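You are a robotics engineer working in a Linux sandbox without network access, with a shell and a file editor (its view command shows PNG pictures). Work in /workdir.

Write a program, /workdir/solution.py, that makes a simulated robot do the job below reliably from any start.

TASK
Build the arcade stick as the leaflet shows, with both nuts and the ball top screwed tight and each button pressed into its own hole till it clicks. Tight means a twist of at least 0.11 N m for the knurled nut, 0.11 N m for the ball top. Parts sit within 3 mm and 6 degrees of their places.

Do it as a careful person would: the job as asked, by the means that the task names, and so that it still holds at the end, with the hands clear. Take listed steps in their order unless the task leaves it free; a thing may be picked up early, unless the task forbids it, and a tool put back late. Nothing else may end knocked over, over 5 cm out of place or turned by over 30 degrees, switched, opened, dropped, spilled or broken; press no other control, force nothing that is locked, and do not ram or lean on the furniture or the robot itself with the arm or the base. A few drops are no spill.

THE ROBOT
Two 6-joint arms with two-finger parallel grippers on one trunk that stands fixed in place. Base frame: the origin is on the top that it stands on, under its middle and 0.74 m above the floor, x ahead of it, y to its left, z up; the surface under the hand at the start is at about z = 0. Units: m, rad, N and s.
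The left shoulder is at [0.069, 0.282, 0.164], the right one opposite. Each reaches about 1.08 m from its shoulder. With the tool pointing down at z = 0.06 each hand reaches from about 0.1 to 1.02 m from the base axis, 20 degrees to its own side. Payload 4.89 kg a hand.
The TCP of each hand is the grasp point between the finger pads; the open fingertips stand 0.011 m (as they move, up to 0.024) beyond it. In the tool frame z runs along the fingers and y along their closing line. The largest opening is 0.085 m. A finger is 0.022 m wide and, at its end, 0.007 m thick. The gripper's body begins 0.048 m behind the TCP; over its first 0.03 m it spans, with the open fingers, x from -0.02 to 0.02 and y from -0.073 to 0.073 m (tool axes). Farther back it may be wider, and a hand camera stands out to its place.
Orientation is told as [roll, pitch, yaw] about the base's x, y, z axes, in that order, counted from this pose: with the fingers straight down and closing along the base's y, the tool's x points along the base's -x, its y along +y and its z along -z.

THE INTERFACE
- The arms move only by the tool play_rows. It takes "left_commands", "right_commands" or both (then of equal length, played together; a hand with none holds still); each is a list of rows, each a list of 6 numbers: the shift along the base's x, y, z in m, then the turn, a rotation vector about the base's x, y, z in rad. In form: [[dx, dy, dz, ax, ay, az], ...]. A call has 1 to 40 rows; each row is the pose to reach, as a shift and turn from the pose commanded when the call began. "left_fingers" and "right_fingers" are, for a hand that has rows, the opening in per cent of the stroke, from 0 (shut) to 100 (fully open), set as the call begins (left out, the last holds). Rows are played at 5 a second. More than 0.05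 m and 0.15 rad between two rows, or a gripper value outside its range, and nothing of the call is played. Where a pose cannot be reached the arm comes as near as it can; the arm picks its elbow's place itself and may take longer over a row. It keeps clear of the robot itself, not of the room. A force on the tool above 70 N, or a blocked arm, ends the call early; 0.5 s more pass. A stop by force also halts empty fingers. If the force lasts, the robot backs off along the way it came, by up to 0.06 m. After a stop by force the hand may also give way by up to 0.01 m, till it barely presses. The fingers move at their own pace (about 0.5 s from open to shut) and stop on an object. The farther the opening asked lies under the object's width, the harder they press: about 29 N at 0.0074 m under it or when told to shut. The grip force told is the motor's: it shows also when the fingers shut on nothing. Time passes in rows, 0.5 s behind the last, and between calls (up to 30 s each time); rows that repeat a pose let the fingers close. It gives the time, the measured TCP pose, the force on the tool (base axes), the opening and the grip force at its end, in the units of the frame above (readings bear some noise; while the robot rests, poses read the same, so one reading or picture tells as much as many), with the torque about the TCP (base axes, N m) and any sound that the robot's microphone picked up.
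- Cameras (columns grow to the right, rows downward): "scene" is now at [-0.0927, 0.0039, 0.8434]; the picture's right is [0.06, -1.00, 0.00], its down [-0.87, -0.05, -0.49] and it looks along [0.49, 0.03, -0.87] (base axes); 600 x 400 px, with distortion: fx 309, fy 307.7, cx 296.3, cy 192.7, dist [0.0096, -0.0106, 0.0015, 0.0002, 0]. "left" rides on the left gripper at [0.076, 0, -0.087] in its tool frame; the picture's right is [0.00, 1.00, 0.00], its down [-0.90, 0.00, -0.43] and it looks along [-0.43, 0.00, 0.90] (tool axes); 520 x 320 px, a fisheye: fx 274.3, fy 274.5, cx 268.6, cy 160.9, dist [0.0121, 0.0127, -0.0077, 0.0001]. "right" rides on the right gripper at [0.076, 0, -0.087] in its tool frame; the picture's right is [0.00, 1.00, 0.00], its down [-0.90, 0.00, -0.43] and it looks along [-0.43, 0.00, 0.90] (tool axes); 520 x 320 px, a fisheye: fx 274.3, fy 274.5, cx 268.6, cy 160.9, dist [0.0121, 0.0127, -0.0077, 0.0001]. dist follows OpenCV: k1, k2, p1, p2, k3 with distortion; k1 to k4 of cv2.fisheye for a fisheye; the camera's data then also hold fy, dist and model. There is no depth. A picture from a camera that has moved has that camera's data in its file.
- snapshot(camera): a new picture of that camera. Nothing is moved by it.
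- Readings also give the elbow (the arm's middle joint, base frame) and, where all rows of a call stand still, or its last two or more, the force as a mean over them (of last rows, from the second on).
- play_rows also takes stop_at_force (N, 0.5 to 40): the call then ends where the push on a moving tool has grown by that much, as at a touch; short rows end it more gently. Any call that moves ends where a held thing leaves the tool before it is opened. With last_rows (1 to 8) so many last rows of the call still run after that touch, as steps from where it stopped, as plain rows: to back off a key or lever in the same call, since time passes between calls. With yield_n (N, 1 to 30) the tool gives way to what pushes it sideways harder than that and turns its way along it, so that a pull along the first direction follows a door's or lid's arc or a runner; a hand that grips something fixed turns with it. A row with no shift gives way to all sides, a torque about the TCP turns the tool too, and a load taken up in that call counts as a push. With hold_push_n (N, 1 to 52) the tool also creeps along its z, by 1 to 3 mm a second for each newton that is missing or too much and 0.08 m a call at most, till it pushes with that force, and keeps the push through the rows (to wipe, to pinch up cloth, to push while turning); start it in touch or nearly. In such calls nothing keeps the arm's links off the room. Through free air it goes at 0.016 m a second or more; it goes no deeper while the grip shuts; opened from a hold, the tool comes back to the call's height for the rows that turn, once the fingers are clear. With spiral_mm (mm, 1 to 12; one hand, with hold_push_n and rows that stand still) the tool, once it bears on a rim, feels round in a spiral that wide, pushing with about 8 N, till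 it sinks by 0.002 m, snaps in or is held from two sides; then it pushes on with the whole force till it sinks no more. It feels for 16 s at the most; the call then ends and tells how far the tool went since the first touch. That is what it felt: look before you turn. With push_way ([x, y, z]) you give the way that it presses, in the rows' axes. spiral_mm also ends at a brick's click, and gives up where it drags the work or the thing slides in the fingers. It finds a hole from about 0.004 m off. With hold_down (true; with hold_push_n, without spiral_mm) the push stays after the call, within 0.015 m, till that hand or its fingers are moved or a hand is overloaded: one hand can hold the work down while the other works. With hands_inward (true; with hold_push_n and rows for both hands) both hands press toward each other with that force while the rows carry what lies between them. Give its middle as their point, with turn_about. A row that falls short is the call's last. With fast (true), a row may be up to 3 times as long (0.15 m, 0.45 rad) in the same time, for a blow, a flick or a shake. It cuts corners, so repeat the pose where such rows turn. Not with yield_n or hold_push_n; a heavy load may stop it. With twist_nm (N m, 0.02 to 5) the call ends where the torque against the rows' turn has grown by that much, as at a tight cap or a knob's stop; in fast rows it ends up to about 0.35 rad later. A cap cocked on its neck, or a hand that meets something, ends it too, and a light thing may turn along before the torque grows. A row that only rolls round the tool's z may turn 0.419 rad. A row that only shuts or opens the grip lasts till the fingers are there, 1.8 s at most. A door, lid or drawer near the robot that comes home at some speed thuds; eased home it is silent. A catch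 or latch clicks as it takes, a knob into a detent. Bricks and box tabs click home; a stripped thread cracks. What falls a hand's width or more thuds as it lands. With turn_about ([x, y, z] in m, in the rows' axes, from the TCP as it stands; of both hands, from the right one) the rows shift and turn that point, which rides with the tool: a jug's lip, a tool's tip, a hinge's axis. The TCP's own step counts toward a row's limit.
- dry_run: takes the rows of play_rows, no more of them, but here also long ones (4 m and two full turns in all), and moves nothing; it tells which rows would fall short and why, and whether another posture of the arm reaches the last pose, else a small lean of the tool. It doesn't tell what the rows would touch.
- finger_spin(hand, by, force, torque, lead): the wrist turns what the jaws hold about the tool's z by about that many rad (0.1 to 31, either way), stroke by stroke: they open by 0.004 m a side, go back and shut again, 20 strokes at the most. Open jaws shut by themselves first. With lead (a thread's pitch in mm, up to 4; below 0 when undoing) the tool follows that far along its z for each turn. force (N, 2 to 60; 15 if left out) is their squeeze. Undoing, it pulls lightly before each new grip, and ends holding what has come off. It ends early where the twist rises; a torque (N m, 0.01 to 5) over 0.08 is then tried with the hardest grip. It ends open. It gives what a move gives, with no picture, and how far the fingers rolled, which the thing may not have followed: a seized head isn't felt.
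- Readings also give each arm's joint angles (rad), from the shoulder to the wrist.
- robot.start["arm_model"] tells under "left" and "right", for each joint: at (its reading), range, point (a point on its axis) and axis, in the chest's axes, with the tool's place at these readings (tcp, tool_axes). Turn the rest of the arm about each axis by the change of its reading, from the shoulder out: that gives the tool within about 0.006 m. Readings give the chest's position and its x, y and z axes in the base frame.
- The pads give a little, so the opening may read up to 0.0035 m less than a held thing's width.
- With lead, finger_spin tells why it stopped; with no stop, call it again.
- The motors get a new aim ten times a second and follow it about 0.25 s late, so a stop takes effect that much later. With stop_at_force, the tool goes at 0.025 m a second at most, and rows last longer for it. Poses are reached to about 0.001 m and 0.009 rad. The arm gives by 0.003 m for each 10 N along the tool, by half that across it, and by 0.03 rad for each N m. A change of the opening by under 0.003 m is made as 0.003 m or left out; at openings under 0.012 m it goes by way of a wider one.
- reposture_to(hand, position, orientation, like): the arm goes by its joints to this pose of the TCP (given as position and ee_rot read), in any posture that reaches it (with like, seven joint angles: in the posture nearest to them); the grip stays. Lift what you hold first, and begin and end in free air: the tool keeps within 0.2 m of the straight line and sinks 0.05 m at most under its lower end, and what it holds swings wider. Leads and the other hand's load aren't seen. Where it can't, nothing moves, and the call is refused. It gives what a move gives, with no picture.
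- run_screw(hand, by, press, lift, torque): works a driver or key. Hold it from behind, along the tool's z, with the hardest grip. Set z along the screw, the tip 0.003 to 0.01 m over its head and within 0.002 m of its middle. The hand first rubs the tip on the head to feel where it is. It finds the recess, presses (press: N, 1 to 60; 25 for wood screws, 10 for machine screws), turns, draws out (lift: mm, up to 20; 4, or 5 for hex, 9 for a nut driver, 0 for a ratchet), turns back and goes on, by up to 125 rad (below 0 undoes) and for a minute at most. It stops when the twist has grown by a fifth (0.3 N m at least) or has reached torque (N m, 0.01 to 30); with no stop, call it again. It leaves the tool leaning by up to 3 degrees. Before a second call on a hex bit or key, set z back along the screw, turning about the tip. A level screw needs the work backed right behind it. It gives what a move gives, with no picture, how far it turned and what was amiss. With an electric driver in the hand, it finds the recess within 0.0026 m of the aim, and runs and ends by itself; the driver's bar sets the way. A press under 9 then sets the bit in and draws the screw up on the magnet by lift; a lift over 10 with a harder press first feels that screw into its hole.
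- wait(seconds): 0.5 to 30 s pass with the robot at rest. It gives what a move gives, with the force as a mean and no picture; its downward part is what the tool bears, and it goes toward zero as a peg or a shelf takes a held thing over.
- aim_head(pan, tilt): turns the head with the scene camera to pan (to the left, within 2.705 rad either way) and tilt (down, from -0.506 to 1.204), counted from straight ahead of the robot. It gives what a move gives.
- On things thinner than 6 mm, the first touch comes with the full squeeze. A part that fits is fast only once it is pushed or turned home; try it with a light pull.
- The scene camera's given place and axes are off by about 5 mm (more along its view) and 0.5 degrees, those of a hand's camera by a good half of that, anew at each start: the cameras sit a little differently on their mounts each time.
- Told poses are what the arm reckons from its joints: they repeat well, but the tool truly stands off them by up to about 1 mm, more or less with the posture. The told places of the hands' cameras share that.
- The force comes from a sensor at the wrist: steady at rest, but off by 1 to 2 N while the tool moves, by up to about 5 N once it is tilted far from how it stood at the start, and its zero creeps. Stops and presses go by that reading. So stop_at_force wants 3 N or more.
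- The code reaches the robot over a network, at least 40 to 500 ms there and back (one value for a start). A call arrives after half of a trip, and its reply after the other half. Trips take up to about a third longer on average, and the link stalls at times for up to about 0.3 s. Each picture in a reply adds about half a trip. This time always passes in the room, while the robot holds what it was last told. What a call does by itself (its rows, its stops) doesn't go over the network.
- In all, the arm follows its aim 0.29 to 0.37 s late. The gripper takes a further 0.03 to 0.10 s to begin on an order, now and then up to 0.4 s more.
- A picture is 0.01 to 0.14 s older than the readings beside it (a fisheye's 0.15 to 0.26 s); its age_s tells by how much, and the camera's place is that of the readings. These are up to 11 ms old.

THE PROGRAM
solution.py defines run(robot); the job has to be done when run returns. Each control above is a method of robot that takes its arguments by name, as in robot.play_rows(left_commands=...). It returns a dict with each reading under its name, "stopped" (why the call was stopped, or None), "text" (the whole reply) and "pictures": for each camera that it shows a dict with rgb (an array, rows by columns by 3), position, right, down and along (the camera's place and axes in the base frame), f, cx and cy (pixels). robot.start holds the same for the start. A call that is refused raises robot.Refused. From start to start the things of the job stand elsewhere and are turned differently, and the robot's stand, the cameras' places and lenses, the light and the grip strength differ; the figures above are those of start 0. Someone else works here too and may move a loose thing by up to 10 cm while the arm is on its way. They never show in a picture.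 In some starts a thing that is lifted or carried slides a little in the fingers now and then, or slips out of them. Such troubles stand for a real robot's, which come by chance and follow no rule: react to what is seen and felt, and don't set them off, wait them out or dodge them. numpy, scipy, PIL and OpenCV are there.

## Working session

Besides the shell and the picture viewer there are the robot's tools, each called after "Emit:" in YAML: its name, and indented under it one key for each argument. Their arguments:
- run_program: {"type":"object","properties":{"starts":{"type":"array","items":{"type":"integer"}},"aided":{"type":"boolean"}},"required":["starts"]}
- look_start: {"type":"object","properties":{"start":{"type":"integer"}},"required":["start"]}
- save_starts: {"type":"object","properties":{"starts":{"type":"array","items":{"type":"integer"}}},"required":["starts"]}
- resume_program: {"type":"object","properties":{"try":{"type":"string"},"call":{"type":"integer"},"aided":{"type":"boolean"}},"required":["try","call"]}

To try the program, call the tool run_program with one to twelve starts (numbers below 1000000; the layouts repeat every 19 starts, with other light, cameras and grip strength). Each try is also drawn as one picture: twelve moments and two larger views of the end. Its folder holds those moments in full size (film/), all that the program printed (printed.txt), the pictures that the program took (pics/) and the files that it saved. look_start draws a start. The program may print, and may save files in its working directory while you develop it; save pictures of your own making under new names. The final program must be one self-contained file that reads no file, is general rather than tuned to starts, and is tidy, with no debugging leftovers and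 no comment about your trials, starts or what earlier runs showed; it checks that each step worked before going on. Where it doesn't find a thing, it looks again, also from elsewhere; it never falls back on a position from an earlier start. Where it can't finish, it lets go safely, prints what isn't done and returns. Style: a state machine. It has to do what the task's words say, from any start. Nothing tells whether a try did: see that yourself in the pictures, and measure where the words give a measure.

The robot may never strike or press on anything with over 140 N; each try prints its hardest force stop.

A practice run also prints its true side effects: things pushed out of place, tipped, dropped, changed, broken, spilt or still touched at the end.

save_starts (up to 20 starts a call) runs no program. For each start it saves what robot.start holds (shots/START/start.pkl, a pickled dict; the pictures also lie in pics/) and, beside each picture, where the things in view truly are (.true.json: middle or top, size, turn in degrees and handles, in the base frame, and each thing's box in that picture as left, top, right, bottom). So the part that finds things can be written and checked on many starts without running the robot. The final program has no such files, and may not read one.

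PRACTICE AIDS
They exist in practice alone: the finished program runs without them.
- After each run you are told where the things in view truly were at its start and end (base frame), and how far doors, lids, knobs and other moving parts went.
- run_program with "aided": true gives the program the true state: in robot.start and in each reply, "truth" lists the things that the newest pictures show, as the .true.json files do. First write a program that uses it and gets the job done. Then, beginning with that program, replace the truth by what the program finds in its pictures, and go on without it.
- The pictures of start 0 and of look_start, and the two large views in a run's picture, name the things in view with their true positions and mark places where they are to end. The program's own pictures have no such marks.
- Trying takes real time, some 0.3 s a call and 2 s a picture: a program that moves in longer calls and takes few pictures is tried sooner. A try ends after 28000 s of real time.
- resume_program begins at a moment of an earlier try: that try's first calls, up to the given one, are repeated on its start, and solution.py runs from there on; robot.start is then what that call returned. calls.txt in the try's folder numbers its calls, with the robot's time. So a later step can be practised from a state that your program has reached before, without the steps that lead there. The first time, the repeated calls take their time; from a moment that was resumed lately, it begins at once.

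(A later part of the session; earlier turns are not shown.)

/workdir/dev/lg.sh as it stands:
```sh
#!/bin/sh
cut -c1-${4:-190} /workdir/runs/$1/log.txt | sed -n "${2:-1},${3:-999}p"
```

Emit:
run_program:
  starts: [1900,1901,1903,1904,1907,1908,1909,1912,1913,1918,1915,1911]
  aided: false

```text
start 1900: the program ran to its end; ended at 1342 s after 570 calls; force stops 0; side effects: none; picture: runs/017_start1900/film.png
truly, at the start (base frame, m): arcade stick case middle [0.363, 0.0, 0.034], turned -91.0 degrees; lever unit middle [0.43, 0.214, 0.041], turned 72.0 degrees; shaft cover middle [0.285, 0.328, 0.02], turned -167.0 degrees; dust washer middle [0.376, 0.3, 0.018], turned -91.0 degrees; knurled nut middle [0.25, 0.185, 0.012], turned -116.0 degrees; knurled nut middle [0.25, 0.257, 0.012], turned -145.0 degrees; ball top middle [0.435, 0.313, 0.021], turned -19.0 degrees; small start button middle [0.489, 0.035, 0.019], turned -68.0 degrees; green arcade button middle [0.464, -0.312, 0.019], turned 59.0 degrees; yellow arcade button middle [0.36, -0.185, 0.019], turned -91.0 degrees; red arcade button middle [0.249, -0.235, 0.019], turned 115.0 degrees; white arcade button middle [0.241, -0.301, 0.019], turned 163.0 degrees; blue arcade button middle [0.285, -0.184, 0.019], turned -91.0 degrees; orange arcade button middle [0.39, -0.31, 0.019], turned 143.0 degrees; arcade stick leaflet middle [0.625, 0.0, 0.133], turned -90.0 degrees; microfibre cloth middle [0.453, 0.472, 0.019], its own corners [[0.443, 0.539, 0.001], [0.343, 0.473, 0.01], [0.379, 0.451, 0.049], [0.596, 0.472, 0.001]], 28% lying open
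truly, at the end (base frame, m): arcade stick case middle [0.36, 0.004, 0.034], turned -88.0 degrees; lever unit middle [0.35, 0.065, 0.059], turned 92.0 degrees; shaft cover middle [0.35, 0.066, 0.071], turned 177.0 degrees; dust washer middle [0.349, 0.066, 0.057], turned -99.0 degrees; knurled nut middle [0.31, 0.065, 0.062], turned -96.0 degrees; knurled nut middle [0.39, 0.067, 0.062], turned -145.0 degrees; ball top middle [0.35, 0.065, 0.104], turned -2.0 degrees; small start button middle [0.418, 0.01, 0.047], turned -67.0 degrees; green arcade button middle [0.369, -0.018, 0.047], turned 114.0 degrees; yellow arcade button middle [0.382, -0.054, 0.047], turned -68.0 degrees; red arcade button middle [0.379, -0.091, 0.047], turned 134.0 degrees; white arcade button middle [0.33, -0.019, 0.047], turned -144.0 degrees; blue arcade button middle [0.343, -0.055, 0.047], turned -81.0 degrees; orange arcade button middle [0.341, -0.093, 0.047], turned 173.0 degrees; microfibre cloth middle [0.453, 0.472, 0.019], its own corners [[0.443, 0.539, 0.001], [0.343, 0.473, 0.01], [0.379, 0.451, 0.049], [0.596, 0.472, 0.001]], 28% lying open; grey job tray middle [0.363, 0.0, 0.011], turned -91.0 degrees
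insert: the knurled nut stopped at 9.1 mm
The arcade stick is built.

start 1901: the program ran to its end; ended at 1316 s after 716 calls; force stops 0; side effects: none; picture: runs/017_start1901/film.png
truly, at the start (base frame, m): arcade stick case middle [0.37, 0.05, 0.034], turned -90.0 degrees; lever unit middle [0.42, 0.25, 0.041], turned -90.0 degrees; shaft cover middle [0.222, 0.437, 0.015], turned 95.0 degrees; dust washer middle [0.38, 0.35, 0.018], turned -90.0 degrees; knurled nut middle [0.271, 0.26, 0.012], turned 93.0 degrees; knurled nut middle [0.244, 0.353, 0.012], turned -91.0 degrees; ball top middle [0.487, 0.369, 0.021], turned -14.0 degrees; small start button middle [0.493, -0.05, 0.019], turned 59.0 degrees; green arcade button middle [0.42, -0.29, 0.019], turned -146.0 degrees; yellow arcade button middle [0.37, -0.135, 0.019], turned -90.0 degrees; red arcade button middle [0.295, -0.199, 0.019], turned -90.0 degrees; white arcade button middle [0.122, -0.255, 0.014], turned -104.0 degrees; blue arcade button middle [0.26, -0.134, 0.019], turned 89.0 degrees; orange arcade button middle [0.48, -0.254, 0.019], turned -170.0 degrees; arcade stick leaflet middle [0.625, 0.05, 0.133], turned -90.0 degrees; grey job tray middle [0.37, 0.05, 0.011], turned -90.0 degrees
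truly, at the end (base frame, m): arcade stick case middle [0.367, 0.051, 0.034], turned -89.0 degrees; lever unit middle [0.358, 0.113, 0.059], turned -89.0 degrees; shaft cover middle [0.358, 0.114, 0.071], turned 93.0 degrees; dust washer middle [0.358, 0.113, 0.057], turned -98.0 degrees; knurled nut middle [0.397, 0.114, 0.062], turned 79.0 degrees; knurled nut middle [0.317, 0.112, 0.062], turned -123.0 degrees; ball top middle [0.358, 0.113, 0.104], turned -30.0 degrees; small start button middle [0.493, -0.05, 0.019], turned 59.0 degrees; green arcade button middle [0.421, -0.291, 0.019], turned -148.0 degrees; yellow arcade button middle [0.415, -0.259, 0.021], turned -18.0 degrees; red arcade button middle [0.385, -0.044, 0.047], turned -80.0 degrees; white arcade button middle [0.122, -0.255, 0.014], turned -104.0 degrees; blue arcade button middle [0.26, -0.134, 0.019], turned 89.0 degrees; orange arcade button middle [0.48, -0.254, 0.019], turned -170.0 degrees; microfibre cloth middle [0.453, 0.522, 0.019], its own corners [[0.443, 0.589, 0.001], [0.343, 0.523, 0.01], [0.379, 0.502, 0.049], [0.596, 0.522, 0.001]], 28% lying open; grey job tray middle [0.37, 0.05, 0.011], turned -90.0 degrees
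carry: the right arm stopped short (stopped in row 5 (right hand): the held thing left the
missing: the yellow button is not in its place
pick: something is in the way to the yellow button
pick: something is in the way to the yellow button
pick: something is in the way to the yellow button
Not done: yellow button, green button, start button, orange button, blue button, white but

start 1903: the program ran to its end; ended at 1574 s after 890 calls; force stops 1, the hardest at 70 N; side effects: none; picture: runs/017_start1903/film.png
truly, at the start (base frame, m): arcade stick case middle [0.359, 0.02, 0.034], turned -180.0 degrees; lever unit middle [0.42, 0.15, 0.041], turned -90.0 degrees; shaft cover middle [0.234, 0.275, 0.02], turned 35.0 degrees; dust washer middle [0.381, 0.248, 0.018], turned -87.0 degrees; knurled nut middle [0.3, 0.135, 0.012], turned -90.0 degrees; knurled nut middle [0.283, 0.298, 0.012], turned 132.0 degrees; ball top middle [0.315, 0.241, 0.022], turned -99.0 degrees; small start button middle [0.351, -0.16, 0.019], turned 0.0 degrees; green arcade button middle [0.486, -0.34, 0.019], turned -25.0 degrees; yellow arcade button middle [0.431, -0.103, 0.019], turned -87.0 degrees; red arcade button middle [0.165, -0.299, 0.014], turned 75.0 degrees; blue arcade button middle [0.295, -0.235, 0.019], turned -90.0 degrees; orange arcade button middle [0.407, -0.323, 0.019], turned 148.0 degrees; arcade stick leaflet middle [0.625, -0.05, 0.133], turned -90.0 degrees; microfibre cloth middle [0.453, 0.422, 0.019], its own corners [[0.443, 0.489, 0.001], [0.343, 0.423, 0.01], [0.379, 0.401, 0.049], [0.596, 0.422, 0.001]], 28% lying open; grey job tray middle [0.37, -0.05, 0.011], turned -90.0 degrees
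truly, at the end (base frame, m): arcade stick case middle [0.359, 0.021, 0.034], turned -179.0 degrees; lever unit middle [0.421, 0.029, 0.059], turned -179.0 degrees; shaft cover middle [0.421, 0.029, 0.071], turned 39.0 degrees; dust washer middle [0.422, 0.03, 0.083], turned 170.0 degrees; knurled nut middle [0.42, 0.07, 0.062], turned -102.0 degrees; knurled nut middle [0.421, -0.01, 0.062], turned 122.0 degrees; ball top middle [0.315, 0.241, 0.022], turned -99.0 degrees; small start button middle [0.351, -0.16, 0.019], turned 0.0 degrees; green arcade button middle [0.486, -0.34, 0.019], turned -25.0 degrees; yellow arcade button middle [0.431, -0.103, 0.019], turned -87.0 degrees; red arcade button middle [0.165, -0.299, 0.014], turned 75.0 degrees; white arcade button middle [0.206, -0.451, 0.014], turned -164.0 degrees; blue arcade button middle [0.295, -0.235, 0.019], turned -90.0 degrees; orange arcade button middle [0.407, -0.323, 0.019], turned 148.0 degrees; microfibre cloth middle [0.453, 0.422, 0.019], its own corners [[0.443, 0.489, 0.001], [0.343, 0.423, 0.01], [0.379, 0.401, 0.049], [0.596, 0.422, 0.001]], 28% lying open; grey job tray middle [0.37, -0.05, 0.011], turned -90.0 degrees
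insert: the lever unit stopped at -26.1 mm
screw: the knurled nut does not get tight
missing: the knurled nut is not in its place
search: the knurled nut is nowhere to be seen
missing: the dust washer is not in its place
Not done: dust washer, ball top, red button, yellow button, green button, start button, or

start 1904: the program ran to its end; ended at 1519 s after 756 calls; force stops 0; side effects: none; picture: runs/017_start1904/film.png
truly, at the start (base frame, m): arcade stick case middle [0.362, -0.098, 0.034], turned -177.0 degrees; lever unit middle [0.42, 0.1, 0.041], turned -90.0 degrees; shaft cover middle [0.255, 0.194, 0.02], turned 167.0 degrees; dust washer middle [0.38, 0.2, 0.018], turned -90.0 degrees; knurled nut middle [0.279, 0.086, 0.012], turned -55.0 degrees; knurled nut middle [0.233, 0.126, 0.012], turned 57.0 degrees; ball top middle [0.367, 0.337, 0.017], turned 5.0 degrees; small start button middle [0.473, -0.271, 0.019], turned 141.0 degrees; green arcade button middle [0.474, -0.333, 0.019], turned -16.0 degrees; yellow arcade button middle [0.419, -0.269, 0.019], turned 9.0 degrees; red arcade button middle [0.253, -0.347, 0.019], turned 24.0 degrees; white arcade button middle [0.315, -0.531, 0.014], turned -54.0 degrees; blue arcade button middle [0.269, -0.287, 0.019], turned 23.0 degrees; orange arcade button middle [0.473, -0.401, 0.019], turned -154.0 degrees; arcade stick leaflet middle [0.625, -0.1, 0.133], turned -90.0 degrees; microfibre cloth middle [0.453, 0.372, 0.019], its own corners [[0.443, 0.439, 0.001], [0.343, 0.375, 0.011], [0.379, 0.353, 0.048], [0.596, 0.372, 0.001]], 28% lying open
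truly, at the end (base frame, m): arcade stick case middle [0.361, -0.096, 0.034], turned -176.0 degrees; lever unit middle [0.422, -0.083, 0.059], turned -176.0 degrees; shaft cover middle [0.422, -0.083, 0.071], turned 110.0 degrees; dust washer middle [0.422, -0.083, 0.057], turned -155.0 degrees; knurled nut middle [0.419, -0.043, 0.062], turned -114.0 degrees; knurled nut middle [0.425, -0.123, 0.062], turned -64.0 degrees; ball top middle [0.422, -0.083, 0.104], turned 1.0 degrees; small start button middle [0.369, -0.153, 0.047], turned 165.0 degrees; green arcade button middle [0.34, -0.105, 0.047], turned 14.0 degrees; yellow arcade button middle [0.304, -0.12, 0.047], turned 23.0 degrees; red arcade button middle [0.267, -0.119, 0.047], turned 81.0 degrees; white arcade button middle [0.337, -0.066, 0.047], turned 25.0 degrees; blue arcade button middle [0.301, -0.081, 0.047], turned 52.0 degrees; orange arcade button middle [0.264, -0.08, 0.047], turned -94.0 degrees; microfibre cloth middle [0.453, 0.372, 0.019], its own corners [[0.443, 0.439, 0.001], [0.342, 0.375, 0.011], [0.379, 0.353, 0.048], [0.596, 0.372, 0.001]], 29% lying open; grey job tray middle [0.37, -0.1, 0.011], turned -90.0 degrees
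set_down: the left arm stopped short (stopped in row 8 (left hand): the held thing left th
The arcade stick is built.

start 1907: the program ran to its end; ended at 1476 s after 576 calls; force stops 0; side effects: none; picture: runs/017_start1907/film.png
truly, at the start (base frame, m): arcade stick case middle [0.37, 0.0, 0.034], turned -90.0 degrees; lever unit middle [0.469, 0.218, 0.041], turned 176.0 degrees; shaft cover middle [0.262, 0.296, 0.02], turned 123.0 degrees; dust washer middle [0.38, 0.3, 0.018], turned -90.0 degrees; knurled nut middle [0.164, 0.196, 0.007], turned -105.0 degrees; knurled nut middle [0.309, 0.224, 0.012], turned -76.0 degrees; ball top middle [0.478, 0.341, 0.021], turned 23.0 degrees; small start button middle [0.485, -0.19, 0.019], turned -114.0 degrees; green arcade button middle [0.343, -0.34, 0.019], turned -84.0 degrees; yellow arcade button middle [0.498, -0.099, 0.019], turned 0.0 degrees; red arcade button middle [0.269, -0.247, 0.019], turned -169.0 degrees; white arcade button middle [0.204, -0.385, 0.014], turned 67.0 degrees; blue arcade button middle [0.295, -0.185, 0.019], turned -90.0 degrees; orange arcade button middle [0.415, -0.282, 0.019], turned -39.0 degrees; arcade stick leaflet middle [0.625, 0.0, 0.133], turned -90.0 degrees; grey job tray middle [0.37, 0.0, 0.011], turned -90.0 degrees
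truly, at the end (base frame, m): arcade stick case middle [0.368, 0.001, 0.034], turned -89.0 degrees; lever unit middle [0.358, 0.063, 0.059], turned 91.0 degrees; shaft cover middle [0.358, 0.062, 0.071], turned 116.0 degrees; dust washer middle [0.358, 0.062, 0.057], turned -99.0 degrees; knurled nut middle [0.398, 0.064, 0.062], turned -77.0 degrees; knurled nut middle [0.318, 0.062, 0.062], turned -133.0 degrees; ball top middle [0.358, 0.063, 0.104], turned -62.0 degrees; small start button middle [0.425, 0.006, 0.047], turned -96.0 degrees; green arcade button middle [0.376, -0.021, 0.047], turned -44.0 degrees; yellow arcade button middle [0.389, -0.058, 0.047], turned 50.0 degrees; red arcade button middle [0.386, -0.095, 0.047], turned -149.0 degrees; white arcade button middle [0.337, -0.022, 0.047], turned 126.0 degrees; blue arcade button middle [0.35, -0.058, 0.047], turned -82.0 degrees; orange arcade button middle [0.347, -0.095, 0.047], turned -8.0 degrees; microfibre cloth middle [0.453, 0.472, 0.019], its own corners [[0.443, 0.539, 0.001], [0.343, 0.473, 0.01], [0.379, 0.451, 0.049], [0.596, 0.472, 0.001]], 28% lying open; grey job tray middle [0.37, 0.0, 0.011], turned -90.0 degrees
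The arcade stick is built.

start 1908: the program ran to its end; ended at 1337 s after 608 calls; force stops 0; side effects: none; picture: runs/017_start1908/film.png
truly, at the start (base frame, m): arcade stick case middle [0.32, -0.05, 0.034], turned -90.0 degrees; lever unit middle [0.323, 0.167, 0.041], turned 0.0 degrees; shaft cover middle [0.16, 0.297, 0.015], turned -144.0 degrees; dust washer middle [0.33, 0.25, 0.018], turned -90.0 degrees; knurled nut middle [0.25, 0.135, 0.012], turned -90.0 degrees; knurled nut middle [0.267, 0.292, 0.012], turned 180.0 degrees; ball top middle [0.44, 0.274, 0.021], turned -26.0 degrees; small start button middle [0.412, -0.27, 0.019], turned 100.0 degrees; green arcade button middle [0.413, -0.32, 0.019], turned -84.0 degrees; yellow arcade button middle [0.412, -0.216, 0.019], turned 173.0 degrees; red arcade button middle [0.245, -0.299, 0.019], turned -90.0 degrees; white arcade button middle [0.245, -0.363, 0.019], turned -90.0 degrees; blue arcade button middle [0.214, -0.24, 0.019], turned 161.0 degrees; orange arcade button middle [0.343, -0.332, 0.019], turned -72.0 degrees; arcade stick leaflet middle [0.575, -0.05, 0.133], turned -90.0 degrees; microfibre cloth middle [0.403, 0.422, 0.019], its own corners [[0.393, 0.489, 0.001], [0.293, 0.423, 0.01], [0.329, 0.402, 0.049], [0.546, 0.422, 0.001]], 28% lying open
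truly, at the end (base frame, m): arcade stick case middle [0.317, -0.047, 0.034], turned -89.0 degrees; lever unit middle [0.308, 0.015, 0.059], turned 91.0 degrees; shaft cover middle [0.308, 0.015, 0.071], turned -138.0 degrees; dust washer middle [0.308, 0.015, 0.057], turned -89.0 degrees; knurled nut middle [0.348, 0.015, 0.062], turned -50.0 degrees; knurled nut middle [0.268, 0.014, 0.062], turned 84.0 degrees; ball top middle [0.308, 0.015, 0.104], turned -23.0 degrees; small start button middle [0.375, -0.042, 0.047], turned 130.0 degrees; green arcade button middle [0.326, -0.069, 0.047], turned -7.0 degrees; yellow arcade button middle [0.338, -0.106, 0.047], turned -113.0 degrees; red arcade button middle [0.335, -0.143, 0.047], turned -55.0 degrees; white arcade button middle [0.287, -0.07, 0.047], turned -24.0 degrees; blue arcade button middle [0.299, -0.107, 0.047], turned -180.0 degrees; orange arcade button middle [0.296, -0.144, 0.047], turned -32.0 degrees; microfibre cloth middle [0.403, 0.422, 0.019], its own corners [[0.393, 0.489, 0.001], [0.293, 0.423, 0.01], [0.329, 0.402, 0.049], [0.546, 0.422, 0.001]], 28% lying open; grey job tray middle [0.32, -0.05, 0.011], turned -90.0 degrees
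The arcade stick is built.

start 1909: the program ran to its end; ended at 1489 s after 616 calls; force stops 0; side effects: none; picture: runs/017_start1909/film.png
truly, at the start (base frame, m): arcade stick case middle [0.37, -0.1, 0.034], turned -90.0 degrees; lever unit middle [0.455, 0.121, 0.041], turned 5.0 degrees; shaft cover middle [0.292, 0.292, 0.015], turned 113.0 degrees; dust washer middle [0.38, 0.2, 0.018], turned -90.0 degrees; knurled nut middle [0.249, 0.086, 0.012], turned 39.0 degrees; knurled nut middle [0.165, 0.15, 0.007], turned -110.0 degrees; ball top middle [0.464, 0.24, 0.021], turned 105.0 degrees; small start button middle [0.488, -0.113, 0.019], turned -100.0 degrees; green arcade button middle [0.346, -0.422, 0.019], turned 85.0 degrees; yellow arcade button middle [0.37, -0.285, 0.019], turned -90.0 degrees; red arcade button middle [0.241, -0.324, 0.019], turned 87.0 degrees; white arcade button middle [0.24, -0.386, 0.019], turned 10.0 degrees; blue arcade button middle [0.295, -0.285, 0.019], turned -90.0 degrees; orange arcade button middle [0.456, -0.397, 0.019], turned -109.0 degrees; arcade stick leaflet middle [0.625, -0.1, 0.133], turned -90.0 degrees; microfibre cloth middle [0.453, 0.372, 0.019], its own corners [[0.443, 0.439, 0.001], [0.343, 0.373, 0.01], [0.379, 0.352, 0.049], [0.596, 0.372, 0.001]], 28% lying open
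truly, at the end (base frame, m): arcade stick case middle [0.368, -0.099, 0.034], turned -89.0 degrees; lever unit middle [0.359, -0.038, 0.059], turned 91.0 degrees; shaft cover middle [0.359, -0.038, 0.071], turned 86.0 degrees; dust washer middle [0.359, -0.037, 0.057], turned -78.0 degrees; knurled nut middle [0.399, -0.037, 0.062], turned 37.0 degrees; knurled nut middle [0.319, -0.038, 0.062], turned -65.0 degrees; ball top middle [0.359, -0.038, 0.104], turned 23.0 degrees; small start button middle [0.426, -0.094, 0.047], turned -81.0 degrees; green arcade button middle [0.377, -0.121, 0.047], turned 130.0 degrees; yellow arcade button middle [0.389, -0.158, 0.047], turned -75.0 degrees; red arcade button middle [0.386, -0.195, 0.047], turned 99.0 degrees; white arcade button middle [0.338, -0.122, 0.047], turned 44.0 degrees; blue arcade button middle [0.35, -0.159, 0.047], turned -75.0 degrees; orange arcade button middle [0.347, -0.196, 0.047], turned -75.0 degrees; microfibre cloth middle [0.453, 0.372, 0.019], its own corners [[0.443, 0.439, 0.001], [0.343, 0.373, 0.01], [0.379, 0.352, 0.049], [0.596, 0.372, 0.001]], 28% lying open; grey job tray middle [0.37, -0.1, 0.011], turned -90.0 degrees
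pick: the fingers closed to 0.0 mm on the knurled nut
The arcade stick is built.

start 1912: the program ran to its end; ended at 1569 s after 737 calls; force stops 0; side effects: none; picture: runs/017_start1912/film.png
truly, at the start (base frame, m): arcade stick case middle [0.37, 0.0, 0.034], turned -90.0 degrees; lever unit middle [0.427, 0.174, 0.041], turned 93.0 degrees; shaft cover middle [0.274, 0.332, 0.02], turned -56.0 degrees; dust washer middle [0.38, 0.3, 0.018], turned -90.0 degrees; knurled nut middle [0.3, 0.185, 0.012], turned -90.0 degrees; knurled nut middle [0.211, 0.271, 0.007], turned -34.0 degrees; ball top middle [0.57, 0.319, 0.017], turned -135.0 degrees; small start button middle [0.448, -0.215, 0.019], turned -90.0 degrees; green arcade button middle [0.486, -0.317, 0.019], turned -179.0 degrees; yellow arcade button middle [0.396, -0.19, 0.019], turned -109.0 degrees; red arcade button middle [0.248, -0.278, 0.019], turned 21.0 degrees; white arcade button middle [0.216, -0.401, 0.014], turned 93.0 degrees; blue arcade button middle [0.241, -0.186, 0.019], turned 61.0 degrees; orange arcade button middle [0.426, -0.307, 0.019], turned 127.0 degrees; arcade stick leaflet middle [0.625, 0.0, 0.133], turned -90.0 degrees; microfibre cloth middle [0.453, 0.472, 0.019], its own corners [[0.443, 0.539, 0.001], [0.343, 0.473, 0.01], [0.379, 0.451, 0.049], [0.596, 0.472, 0.001]], 28% lying open
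truly, at the end (base frame, m): arcade stick case middle [0.368, 0.002, 0.034], turned -89.0 degrees; lever unit middle [0.359, 0.064, 0.059], turned 91.0 degrees; shaft cover middle [0.359, 0.063, 0.071], turned -70.0 degrees; dust washer middle [0.359, 0.063, 0.057], turned -89.0 degrees; knurled nut middle [0.398, 0.065, 0.062], turned -67.0 degrees; knurled nut middle [0.319, 0.063, 0.062], turned -54.0 degrees; ball top middle [0.359, 0.064, 0.104], turned 26.0 degrees; small start button middle [0.425, 0.007, 0.047], turned -70.0 degrees; green arcade button middle [0.376, -0.02, 0.047], turned -126.0 degrees; yellow arcade button middle [0.389, -0.057, 0.047], turned -89.0 degrees; red arcade button middle [0.385, -0.094, 0.047], turned 46.0 degrees; white arcade button middle [0.337, -0.02, 0.047], turned 153.0 degrees; blue arcade button middle [0.35, -0.057, 0.047], turned 61.0 degrees; orange arcade button middle [0.346, -0.094, 0.047], turned 168.0 degrees; microfibre cloth middle [0.453, 0.472, 0.019], its own corners [[0.443, 0.539, 0.001], [0.343, 0.473, 0.01], [0.379, 0.451, 0.049], [0.596, 0.472, 0.001]], 28% lying open; grey job tray middle [0.37, 0.0, 0.011], turned -90.0 degrees
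The arcade stick is built.

start 1913: the program ran to its end; ended at 1502 s after 765 calls; force stops 1, the hardest at 70 N; side effects: none; picture: runs/017_start1913/film.png
truly, at the start (base frame, m): arcade stick case middle [0.375, -0.022, 0.034], turned 8.0 degrees; lever unit middle [0.42, 0.15, 0.041], turned -90.0 degrees; shaft cover middle [0.208, 0.318, 0.015], turned 50.0 degrees; dust washer middle [0.38, 0.25, 0.018], turned -90.0 degrees; knurled nut middle [0.144, 0.155, 0.007], turned -52.0 degrees; knurled nut middle [0.311, 0.248, 0.012], turned 76.0 degrees; ball top middle [0.487, 0.336, 0.017], turned -3.0 degrees; small start button middle [0.448, -0.265, 0.019], turned -90.0 degrees; green arcade button middle [0.348, -0.331, 0.019], turned -143.0 degrees; yellow arcade button middle [0.348, -0.235, 0.019], turned -120.0 degrees; red arcade button middle [0.251, -0.298, 0.019], turned -136.0 degrees; blue arcade button middle [0.24, -0.237, 0.019], turned 89.0 degrees; orange arcade button middle [0.422, -0.362, 0.019], turned -65.0 degrees; arcade stick leaflet middle [0.625, -0.05, 0.133], turned -90.0 degrees; microfibre cloth middle [0.453, 0.422, 0.019], its own corners [[0.443, 0.489, 0.001], [0.343, 0.423, 0.01], [0.379, 0.402, 0.049], [0.596, 0.422, 0.001]], 28% lying open; grey job tray middle [0.37, -0.05, 0.011], turned -90.0 degrees
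truly, at the end (base frame, m): arcade stick case middle [0.373, -0.021, 0.034], turned 8.0 degrees; lever unit middle [0.313, -0.037, 0.059], turned -172.0 degrees; shaft cover middle [0.312, -0.037, 0.071], turned -12.0 degrees; dust washer middle [0.313, -0.036, 0.057], turned -162.0 degrees; knurled nut middle [0.318, -0.076, 0.062], turned 16.0 degrees; ball top middle [0.313, -0.037, 0.104], turned 0.0 degrees; small start button middle [0.361, 0.036, 0.047], turned -51.0 degrees; green arcade button middle [0.394, -0.01, 0.047], turned -103.0 degrees; yellow arcade button middle [0.429, 0.007, 0.047], turned -103.0 degrees; red arcade button middle [0.466, 0.008, 0.047], turned -113.0 degrees; white arcade button middle [0.399, -0.049, 0.047], turned 118.0 degrees; blue arcade button middle [0.434, -0.032, 0.047], turned 99.0 degrees; orange arcade button middle [0.471, -0.031, 0.047], turned -28.0 degrees; microfibre cloth middle [0.453, 0.422, 0.019], its own corners [[0.443, 0.489, 0.001], [0.343, 0.423, 0.01], [0.379, 0.402, 0.049], [0.596, 0.422, 0.001]], 28% lying open; grey job tray middle [0.37, -0.05, 0.011], turned -90.0 degrees; arcade stick leaflet middle [0.625, -0.05, 0.133], turned -90.0 degrees
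set_down: the left arm stopped short (stopped in row 3 (left hand): the force on the tool 
pick: the right arm stopped short (stopped in row 4 (right hand): the held thing left the 
The arcade stick is built.

start 1918: the program ran to its end; ended at 856 s after 295 calls; force stops 0; side effects: none; picture: runs/017_start1918/film.png
truly, at the start (base frame, m): arcade stick case middle [0.32, -0.1, 0.034], turned -90.0 degrees; lever unit middle [0.335, 0.101, 0.041], turned -31.0 degrees; shaft cover middle [0.206, 0.249, 0.02], turned -90.0 degrees; dust washer middle [0.33, 0.2, 0.018], turned -90.0 degrees; knurled nut middle [0.201, 0.101, 0.012], turned 69.0 degrees; knurled nut middle [0.191, 0.162, 0.012], turned -20.0 degrees; ball top middle [0.43, 0.226, 0.021], turned 8.0 degrees; small start button middle [0.436, -0.227, 0.019], turned -151.0 degrees; green arcade button middle [0.397, -0.429, 0.019], turned 143.0 degrees; yellow arcade button middle [0.32, -0.285, 0.019], turned -90.0 degrees; red arcade button middle [0.202, -0.338, 0.019], turned -46.0 degrees; white arcade button middle [0.15, -0.51, 0.014], turned 151.0 degrees; blue arcade button middle [0.245, -0.285, 0.019], turned -90.0 degrees; orange arcade button middle [0.343, -0.43, 0.019], turned 85.0 degrees; arcade stick leaflet middle [0.575, -0.1, 0.133], turned -90.0 degrees; microfibre cloth middle [0.403, 0.372, 0.019], its own corners [[0.393, 0.439, 0.001], [0.293, 0.373, 0.01], [0.329, 0.352, 0.049], [0.546, 0.372, 0.001]], 28% lying open
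truly, at the end (base frame, m): arcade stick case middle [0.319, -0.099, 0.034], turned -89.0 degrees; lever unit middle [0.31, -0.037, 0.059], turned -90.0 degrees; shaft cover middle [0.31, -0.038, 0.071], turned -102.0 degrees; dust washer middle [0.31, -0.038, 0.057], turned -68.0 degrees; knurled nut middle [0.35, -0.037, 0.062], turned 81.0 degrees; knurled nut middle [0.27, -0.037, 0.062], turned -12.0 degrees; ball top middle [0.31, -0.037, 0.104], turned -42.0 degrees; small start button middle [0.436, -0.227, 0.019], turned -151.0 degrees; green arcade button middle [0.397, -0.429, 0.019], turned 143.0 degrees; yellow arcade button middle [0.32, -0.285, 0.019], turned -90.0 degrees; red arcade button middle [0.202, -0.338, 0.019], turned -46.0 degrees; white arcade button middle [0.15, -0.51, 0.014], turned 151.0 degrees; blue arcade button middle [0.245, -0.285, 0.019], turned -90.0 degrees; orange arcade button middle [0.343, -0.43, 0.019], turned 85.0 degrees; grey job tray middle [0.32, -0.1, 0.011], turned -90.0 degrees; arcade stick leaflet middle [0.575, -0.1, 0.133], turned -90.0 degrees
find: no way for the left arm
search: no way for the left arm
search: no way for the left arm
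search: no way for the left arm
search: no way for the left arm
Not done: red button, yellow button, green button, start button, orange button, blue butto

start 1915: the program ran to its end; ended at 1846 s after 777 calls; force stops 0; side effects: none; picture: runs/017_start1915/film.png
truly, at the start (base frame, m): arcade stick case middle [0.37, -0.05, 0.034], turned -90.0 degrees; lever unit middle [0.438, 0.14, 0.041], turned 89.0 degrees; shaft cover middle [0.146, 0.236, 0.015], turned -99.0 degrees; dust washer middle [0.38, 0.25, 0.018], turned -90.0 degrees; knurled nut middle [0.3, 0.135, 0.012], turned -90.0 degrees; knurled nut middle [0.245, 0.297, 0.012], turned 50.0 degrees; ball top middle [0.5, 0.233, 0.022], turned -27.0 degrees; small start button middle [0.448, -0.265, 0.019], turned -90.0 degrees; green arcade button middle [0.496, -0.35, 0.019], turned -169.0 degrees; yellow arcade button middle [0.415, -0.22, 0.019], turned -98.0 degrees; red arcade button middle [0.189, -0.328, 0.014], turned 147.0 degrees; white arcade button middle [0.248, -0.379, 0.019], turned -7.0 degrees; blue arcade button middle [0.262, -0.248, 0.019], turned 35.0 degrees; orange arcade button middle [0.332, -0.298, 0.019], turned -114.0 degrees; microfibre cloth middle [0.453, 0.422, 0.019], its own corners [[0.443, 0.489, 0.001], [0.343, 0.423, 0.01], [0.379, 0.401, 0.049], [0.596, 0.422, 0.001]], 28% lying open; arcade stick leaflet middle [0.625, -0.05, 0.133], turned -90.0 degrees
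truly, at the end (base frame, m): arcade stick case middle [0.367, -0.048, 0.034], turned -89.0 degrees; lever unit middle [0.357, 0.014, 0.059], turned 91.0 degrees; shaft cover middle [0.357, 0.013, 0.071], turned -83.0 degrees; dust washer middle [0.357, 0.013, 0.057], turned -89.0 degrees; knurled nut middle [0.318, 0.013, 0.062], turned 115.0 degrees; knurled nut middle [0.398, 0.015, 0.062], turned 126.0 degrees; ball top middle [0.357, 0.014, 0.104], turned 14.0 degrees; small start button middle [0.425, -0.043, 0.047], turned -60.0 degrees; green arcade button middle [0.375, -0.07, 0.047], turned -129.0 degrees; yellow arcade button middle [0.388, -0.106, 0.047], turned -42.0 degrees; red arcade button middle [0.385, -0.144, 0.047], turned 141.0 degrees; white arcade button middle [0.336, -0.071, 0.047], turned 25.0 degrees; blue arcade button middle [0.349, -0.107, 0.047], turned 55.0 degrees; orange arcade button middle [0.346, -0.144, 0.047], turned -90.0 degrees; microfibre cloth middle [0.453, 0.422, 0.019], its own corners [[0.443, 0.489, 0.001], [0.343, 0.423, 0.01], [0.379, 0.401, 0.049], [0.596, 0.422, 0.001]], 28% lying open; grey job tray middle [0.37, -0.05, 0.011], turned -90.0 degrees
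The arcade stick is built.

start 1911: the program ran to its end; ended at 1717 s after 695 calls; force stops 0; side effects: none; picture: runs/017_start1911/film.png
truly, at the start (base frame, m): arcade stick case middle [0.37, 0.0, 0.034], turned -90.0 degrees; lever unit middle [0.42, 0.2, 0.041], turned -90.0 degrees; shaft cover middle [0.306, 0.249, 0.02], turned -24.0 degrees; dust washer middle [0.38, 0.3, 0.018], turned -90.0 degrees; knurled nut middle [0.345, 0.226, 0.012], turned -64.0 degrees; knurled nut middle [0.195, 0.314, 0.008], turned -104.0 degrees; ball top middle [0.477, 0.342, 0.022], turned 150.0 degrees; small start button middle [0.494, -0.051, 0.019], turned -24.0 degrees; green arcade button middle [0.459, -0.294, 0.019], turned -25.0 degrees; yellow arcade button middle [0.382, -0.169, 0.019], turned 163.0 degrees; red arcade button middle [0.149, -0.232, 0.014], turned -120.0 degrees; white arcade button middle [0.336, -0.33, 0.019], turned 115.0 degrees; blue arcade button middle [0.295, -0.185, 0.019], turned -90.0 degrees; orange arcade button middle [0.37, -0.249, 0.019], turned -90.0 degrees; arcade stick leaflet middle [0.625, 0.0, 0.133], turned -90.0 degrees; microfibre cloth middle [0.453, 0.472, 0.019], its own corners [[0.443, 0.539, 0.001], [0.343, 0.473, 0.01], [0.379, 0.451, 0.049], [0.596, 0.472, 0.001]], 28% lying open
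truly, at the end (base frame, m): arcade stick case middle [0.368, 0.0, 0.034], turned -89.0 degrees; lever unit middle [0.36, 0.062, 0.059], turned -89.0 degrees; shaft cover middle [0.36, 0.062, 0.071], turned -12.0 degrees; dust washer middle [0.36, 0.062, 0.057], turned -89.0 degrees; knurled nut middle [0.32, 0.062, 0.062], turned -63.0 degrees; knurled nut middle [0.4, 0.063, 0.062], turned -61.0 degrees; ball top middle [0.36, 0.062, 0.104], turned -13.0 degrees; small start button middle [0.426, 0.005, 0.047], turned 18.0 degrees; green arcade button middle [0.377, -0.021, 0.047], turned 7.0 degrees; yellow arcade button middle [0.389, -0.058, 0.047], turned -116.0 degrees; red arcade button middle [0.386, -0.095, 0.047], turned -112.0 degrees; white arcade button middle [0.338, -0.022, 0.047], turned 173.0 degrees; blue arcade button middle [0.35, -0.059, 0.047], turned -82.0 degrees; orange arcade button middle [0.347, -0.096, 0.047], turned -60.0 degrees; microfibre cloth middle [0.453, 0.472, 0.019], its own corners [[0.443, 0.539, 0.001], [0.343, 0.473, 0.01], [0.379, 0.451, 0.049], [0.596, 0.472, 0.001]], 28% lying open; grey job tray middle [0.37, 0.0, 0.011], turned -90.0 degrees
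The arcade stick is built.
```

```bash
cd /workdir; grep -n "" runs/017_start1901/log.txt | sed -n '58,100p' | cut -c1-200; echo; tail -22 runs/017_start1918/log.txt | cut -c1-200
```

```text
58:    ['stopped: the twist at the wrist rose to the torque asked for'] rolled 2.234 z 119.1 w 50.7 F [ 0.8 -1.5 -0.9]
59:299 t930 p58 c0 verify judge ball top [357.1 113.3 103.8] ax [  0   0 100] s0.86 off [ 0.2 -0.1  0.6] turned 37
60:311 t944 p61 c3 find red button [ 295.2 -198.6   18.2] ax [  0   0 100] s0.75
61:317 t958 p61 c1 pick w 32.8 tilt 0 held [ -0.2   0.  -27.2]
62:320 t961 p62 c0 carry w 32.8 dx -0.2 red button [ -0.3  -0.  -27.2] ax [  0   0 100] s0.61
63:325 t969 p62 c0 insert z 87.1
64:    row 8 (right hand): touch z 86.1 w 0.0 F [0.5 1.1 1. ]
65:    heard: snap z 85.1 w 0.0 F [-2.  -2.3 16.4]
66:336 t985 p62 c0 press 
67:339 t988 p63 c0 verify judge
68:349 t999 p66 c3 find yellow button [ 370.  -134.6   18.2] ax [  0   0 100] s0.77
69:355 t1014 p66 c1 pick w 33.3 tilt 0 held [ -0.2   0.  -28. ]
70:    row 5 (right hand): the held thing left the tool z 125.1 w 0.0 F [ 0.5  1.2 -0.1]
71:357 t1016 p66 c0 carry TROUBLE  the right arm stopped short (stopped in row 5 (right hand): the held thing left the tool; the commanded pose 
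72:373 t1046 p70 c0 verify missing
73:373 t1046 p70 c0 missing TROUBLE  the yellow button is not in its place
74:387 t1068 p74 c3 find yellow button [ 415.1 -259.3   20.5] ax [94 31 16] s0.77
75:    row 17 (right hand): touch z 48.2 w 42.9 F [ 0.1 -1.4 -1.3]
76:390 t1077 p74 c0 pick TROUBLE  something is in the way to the yellow button
77:401 t1092 p77 c3 find yellow button [ 415.5 -258.6   23.1] ax [93 31 18] s0.68
78:    row 18 (right hand): touch z 51.7 w 43.2 F [-0.1 -0.2  0.6]
79:404 t1102 p77 c0 pick TROUBLE  something is in the way to the yellow button
80:415 t1117 p80 c3 find yellow button [ 415.1 -259.4   20.6] ax [94 31 16] s0.74
81:    row 15 (right hand): touch z 55.1 w 42.9 F [0.4 0.8 0.8]
82:418 t1126 p80 c0 pick TROUBLE  something is in the way to the yellow button
83:429 t1140 p83 c3 find yellow button [ 415.1 -259.1   20.6] ax [94 31 16] s0.77
84:    row 13 (right hand): touch z 57.4 w 42.9 F [1.5 2.3 2.8]
85:432 t1148 p83 c0 pick TROUBLE  something is in the way to the yellow button
86:444 t1166 p86 c3 find yellow button [ 415.2 -259.    20.6] ax [95 27 16] s0.64
87:468 t1166 p86 c1 pick TROUBLE  no way for the right arm
88:479 t1187 p89 c3 find yellow button [ 415.2 -259.1   20.6] ax [95 28 16] s0.66
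89:503 t1187 p89 c1 pick TROUBLE  no way for the right arm
90:514 t1206 p92 c3 find yellow button [ 415.2 -259.2   20.6] ax [95 28 16] s0.68
91:538 t1206 p92 c1 pick TROUBLE  no way for the right arm
92:549 t1225 p95 c3 find yellow button [ 415.2 -259.1   20.6] ax [95 28 16] s0.69
93:573 t1225 p95 c1 pick TROUBLE  no way for the right arm
94:584 t1244 p98 c3 find yellow button [ 415.2 -259.2   20.6] ax [95 27 16] s0.64
95:608 t1244 p98 c1 pick TROUBLE  no way for the right arm
96:619 t1263 p101 c3 find yellow button [ 415.1 -258.9   20.6] ax [95 26 16] s0.63
97:643 t1263 p101 c1 pick TROUBLE  no way for the right arm
98:654 t1283 p104 c4 find yellow button [ 415.2 -259.1   20.6] ax [95 27 16] s0.58
99:678 t1283 p104 c1 pick TROUBLE  no way for the right arm
100:689 t1302 p107 c3 find yellow button [ 415.  -259.2   20.5] ax [95 28 16] s0.67

283 t690 p58 c0 carry w 34.5 dx 0.4 ball top [  0.5  -0.  -13.4] ax [ -2   0 100] s0.38
    row 8 (left hand): touch z 123.3 w 34.1 F [0.  0.  1.4]
288 t696 p58 c0 insert z 123.3
    [] rolled 19.199 z 121.3 w 50.4 F [-0.1  0.   0.4]
    [] rolled 15.708 z 120.4 w 50.4 F [ 0.  -0.4  0.7]
    ['stopped: the twist at the wrist rose to the torque asked for'] rolled 2.286 z 120.1 w 50.1 F [ 0.1 -0.6  0.3]
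295 t856 p59 c0 verify judge ball top [308.9 -37.4 103.9] ax [  0   0 100] s0.70 off [-0.  -0.2  0.7] turned 37
295 t856 p59 c0 find TROUBLE  no way for the left arm
295 t856 p59 c0 search TROUBLE  no way for the left arm
295 t856 p59 c0 search TROUBLE  no way for the left arm
295 t856 p59 c0 search TROUBLE  no way for the left arm
295 t856 p59 c0 search TROUBLE  no way for the left arm
295 t856 p59 c0 search TROUBLE  no way for the left arm
295 t856 p59 c0 search TROUBLE  no way for the left arm
295 t856 p59 c0 search TROUBLE  no way for the left arm
295 t856 p59 c0 search TROUBLE  no way for the left arm
295 t856 p59 c0 search TROUBLE  no way for the left arm
295 t856 p59 c0 search TROUBLE  no way for the left arm
295 t856 p59 c0 search TROUBLE  no way for the left arm
295 t856 p59 c0 search TROUBLE  no way for the left arm
295 t856 p59 c0 search TROUBLE  no way for the left arm
295 t856 p59 c0 finish 
```

```bash
cd /workdir; dev/lg.sh 017_start1903 1 100 210
```

```text
14 t21 p4 c4 calibrate mount [-0.1 -1.7  4.1 -5.7  3.1 -4.2] case [  358.4    19.6    53.  -3127.1]
29 t42 p9 c6 survey tray [367.5 -49.6   0. ] gre0.93 ora0.85 sta0.94 yel0.93 bal0.51 blu0.91 red0.83 whi0.73 knu0.38 whi0.47
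43 t63 p13 c4 calibrate mount [ 0.3  2.9  5.3 -1.7  1.2 -5.2] case [  360.2    20.4    53.  -3131. ]
58 t83 p18 c6 survey tray [371.2 -49.9   0. ] gre0.93 ora0.85 sta0.64 yel0.68 bal0.51 blu0.45 red0.83 whi0.73 whi0.47 dus0.84 sta0.43 lev0.80 bal0.85 knu0.83 red0.74 sha0.61 whi0.50 whi0.46 knu0.68 sha0.37 sta0
68 t94 p21 c4 find lever unit [420.8 150.3  37.2] ax [  0   0 100] s0.80
74 t107 p21 c0 pick w 8.8 tilt 0 held [  0.2   0.  -27.7]
77 t111 p22 c0 carry w 8.8 dx -0.7 lever unit [ -0.4  -0.  -27.7] ax [  0   0 100] s0.35
    row 8 (left hand): touch z 109.6 w 8.8 F [-0.1  0.2 -2.2]
    the left: [-0.0013, 0.0, -0.0001]; row 5 (left hand): sank/held z 82.7 w 8.8 F [1.  1.6 0.1]
    row 3 (left hand): touch z 82.7 w 8.8 F [ 0.4  0.1 -2.3]
84 t125 p22 c0 insert z 82.7
89 t131 p23 c0 verify judge lever unit [420.3  30.4  58.7] ax [  0   0 100] s0.65 off [-1.7  1.   3.2] turned 0
89 t131 p23 c0 judge pick
95 t143 p23 c0 pick w 8.8 tilt 0 held [ -0.2  -0.  -27.3]
98 t144 p24 c0 carry w 8.8 dx 0.5 lever unit [  0.4   0.  -27.3] ax [  0   0 100] s0.32
    row 6 (left hand): touch z 114.0 w 8.8 F [-0.2  0.  -1.7]
    the left: [-0.0007, 0.0007, -0.027]; row 5 (left hand): sank/held z 86.2 w 8.8 F [-0.1 -0.3 -1.7]
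105 t158 p24 c0 insert TROUBLE  the lever unit stopped at -26.1 mm
    row 9 (left hand): touch z 68.3 w 8.8 F [-0.1  0.2 -1.3]
112 t170 p25 c2 set_down at [456.1 181.9  41. ] tilt 0
122 t179 p28 c4 find lever unit [458.  181.1  37.2] ax [  0   0 100] s0.77
128 t191 p28 c0 pick w 8.8 tilt 0 held [ -0.   -0.  -26.5]
131 t195 p29 c0 carry w 8.8 dx -1.1 lever unit [ -1.1   0.  -26.5] ax [  0   0 100] s0.29
    row 8 (left hand): touch z 108.9 w 8.8 F [-0.1  0.5 -1.4]
    the left: [-0.0011, 0.0012, -0.001] z 80.6 w 8.8 F [ 3.1 -1.3  3.3]
137 t222 p29 c0 insert z 80.6
142 t228 p30 c0 verify judge lever unit [421.   30.1  55.5] ax [  0   0 100] s0.61 off [-0.6  0.7  0. ] turned 0
152 t238 p33 c5 find knurled nut [283.6 298.2  11.4] ax [  0   0 100] s0.80
    row 3 (left hand): the force on the tool passed its limit at 70 N (the readings are from after the stop) z 36.3 w 16.4 F [0.5 0.3 1.8]
158 t254 p33 c1 pick w 16.4 tilt 0 held [ -3.3  -0.  -25. ]
    row 11 (left hand): touch z 34.7 w 16.0 F [0.  0.  1.1]
165 t265 p34 c1 set_down at [438.2 178.6   9.7] tilt 1
175 t275 p37 c5 find knurled nut [437.1 178.8  11.4] ax [  0   0 100] s0.72
181 t289 p37 c1 pick w 16.4 tilt 0 held [ -0.5   0.  -21.6]
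184 t292 p38 c0 carry w 16.4 dx 5.0 knurled nut [  4.5  -0.  -21.6] ax [  0   0 100] s0.11
    row 8 (left hand): touch z 88.3 w 16.4 F [-0.3 -0.1  0.6]
189 t299 p38 c0 insert z 88.3
    ['stopped: the grip shut on nothing'] rolled 1.571 z 85.7 w 0.0 F [-0.2  0.1  0.7]
190 t318 p38 c0 screw TROUBLE  the knurled nut does not get tight
206 t347 p42 c1 verify missing
206 t347 p42 c0 missing TROUBLE  the knurled nut is not in its place
216 t358 p45 c6 find knurled nut [301.1 135.6  11.4] ax [  0   0 100] s0.66
222 t372 p45 c1 pick w 15.2 tilt 0 held [  0.3   0.  -20.7]
225 t374 p46 c0 carry w 15.2 dx 0.5 knurled nut [  0.8  -0.  -20.7] ax [  0   0 100] s0.42
    row 6 (left hand): touch z 87.3 w 15.2 F [-0.2  0.   0.9]
228 t378 p46 c0 insert z 87.3
    [] rolled 20.42 z 83.6 w 24.8 F [-0.4  0.3  0.8]
    ['stopped: the twist at the wrist rose to the torque asked for'] rolled 17.68 z 82.4 w 24.8 F [-0.7  0.6  0.7]
235 t523 p47 c0 verify judge knurled nut [421.1  70.4  62.5] ax [  0   0 100] s0.80 off [ 0.2 -0.1  0.8] turned 38
253 p52 refuted knurled nut [ 446.3 -104.4   12.6] ax [68 45 57] s0.49
318 p72 refuted knurled nut [419.7 -87.4  12.7] ax [-83  55   0] s0.47
358 t706 p85 c0 search TROUBLE  the knurled nut is nowhere to be seen
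373 t729 p89 c7 find knurled nut [437.9  40.1  61.6] ax [  0   0 100] s0.74
379 t744 p89 c1 pick w 16.4 tilt 0 held [  0.2  -0.  -21.9]
382 t748 p90 c0 carry w 16.4 dx 3.8 knurled nut [  4.   -0.  -21.9] ax [  0   0 100] s0.12
    row 7 (left hand): touch z 88.5 w 15.6 F [-0.8  0.3  0.4]
385 t753 p90 c0 insert z 88.5
    [] rolled 17.453 z 85.5 w 24.8 F [-0.7  0.3  0.4]
    [] rolled 18.85 z 82.2 w 24.8 F [-0.7  0.2  0.3]
    ['stopped: the twist at the wrist rose to the torque asked for'] rolled 1.414 z 84.6 w 24.8 F [-0.7 -0.2  0.5]
394 t909 p91 c0 verify judge knurled nut [422.3  -9.8  61.8] ax [  0   0 100] s0.62 off [ 0.  -0.1  0.2] turned 38
404 t920 p94 c3 find shaft cover [235.  275.4  20.4] ax [  0   0 100] s0.77
410 t934 p94 c1 pick w 13.2 tilt 17 held [  8.9   0.  -26.1]
    row 12 (left hand): touch z 47.5 w 13.2 F [-1.4  0.2  0.4]
417 t946 p95 c1 set_down at [438.2 178.1  19.9] tilt 17
427 t955 p98 c3 find shaft cover [438.4 177.8  20.4] ax [  0   0 100] s0.78
433 t968 p98 c1 pick w 13.2 tilt 0 held [  0.    0.  -26.5]
436 t971 p99 c0 carry w 13.2 dx -1.0 shaft cover [ -1.   -0.  -26.5] ax [  0   0 100] s0.32
    row 12 (left hand): touch z 129.2 w 13.2 F [-0.3 -0.1  1.4]
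    the left: [0.0001, -0.0016, -0.0322]; row 5 (left hand): sank/held z 97.3 w 12.4 F [-0.3  0.2  2. ]
440 t984 p99 c0 insert z 97.3
445 t989 p100 c0 verify judge shaft cover [420.9  30.   74.2] ax [  0   0 100] s0.83 off [-0.3 -1.   3.5] turned 0
455 t1000 p103 c3 find dust washer [382.1 248.8  18. ] ax [  0   0 100] s0.86
461 t1012 p103 c0 pick w 38.8 tilt 0 held [ -0.3   0.  -18.3]
464 t1016 p104 c0 carry w 38.8 dx -0.8 dust washer [ -1.1  -0.  -18.3] ax [  0   0 100] s0.41
    row 13 (left hand): touch z 104.4 w 38.8 F [-0.5  0.   0.4]
    the left: [0.0005, 0.0022, -0.0042]; row 5 (left hand): sank/held z 99.4 w 35.2 F [-0.8 -0.3  0.9]
    row 3 (left hand): touch z 99.3 w 35.2 F [-0.6 -0.2  0.8]
469 t1034 p104 c0 insert z 99.3
486 t1062 p108 c0 verify missing
486 t1062 p108 c0 missing TROUBLE  the dust washer is not in its place
585 t1184 p140 c0 search TROUBLE  the dust washer is nowhere to be seen
686 t1310 p172 c0 search TROUBLE  the dust washer is nowhere to be seen
787 t1441 p204 c0 search TROUBLE  the dust washer is nowhere to be seen
888 t1569 p236 c0 search TROUBLE  the dust washer is nowhere to be seen
890 t1574 p236 c0 finish 
```

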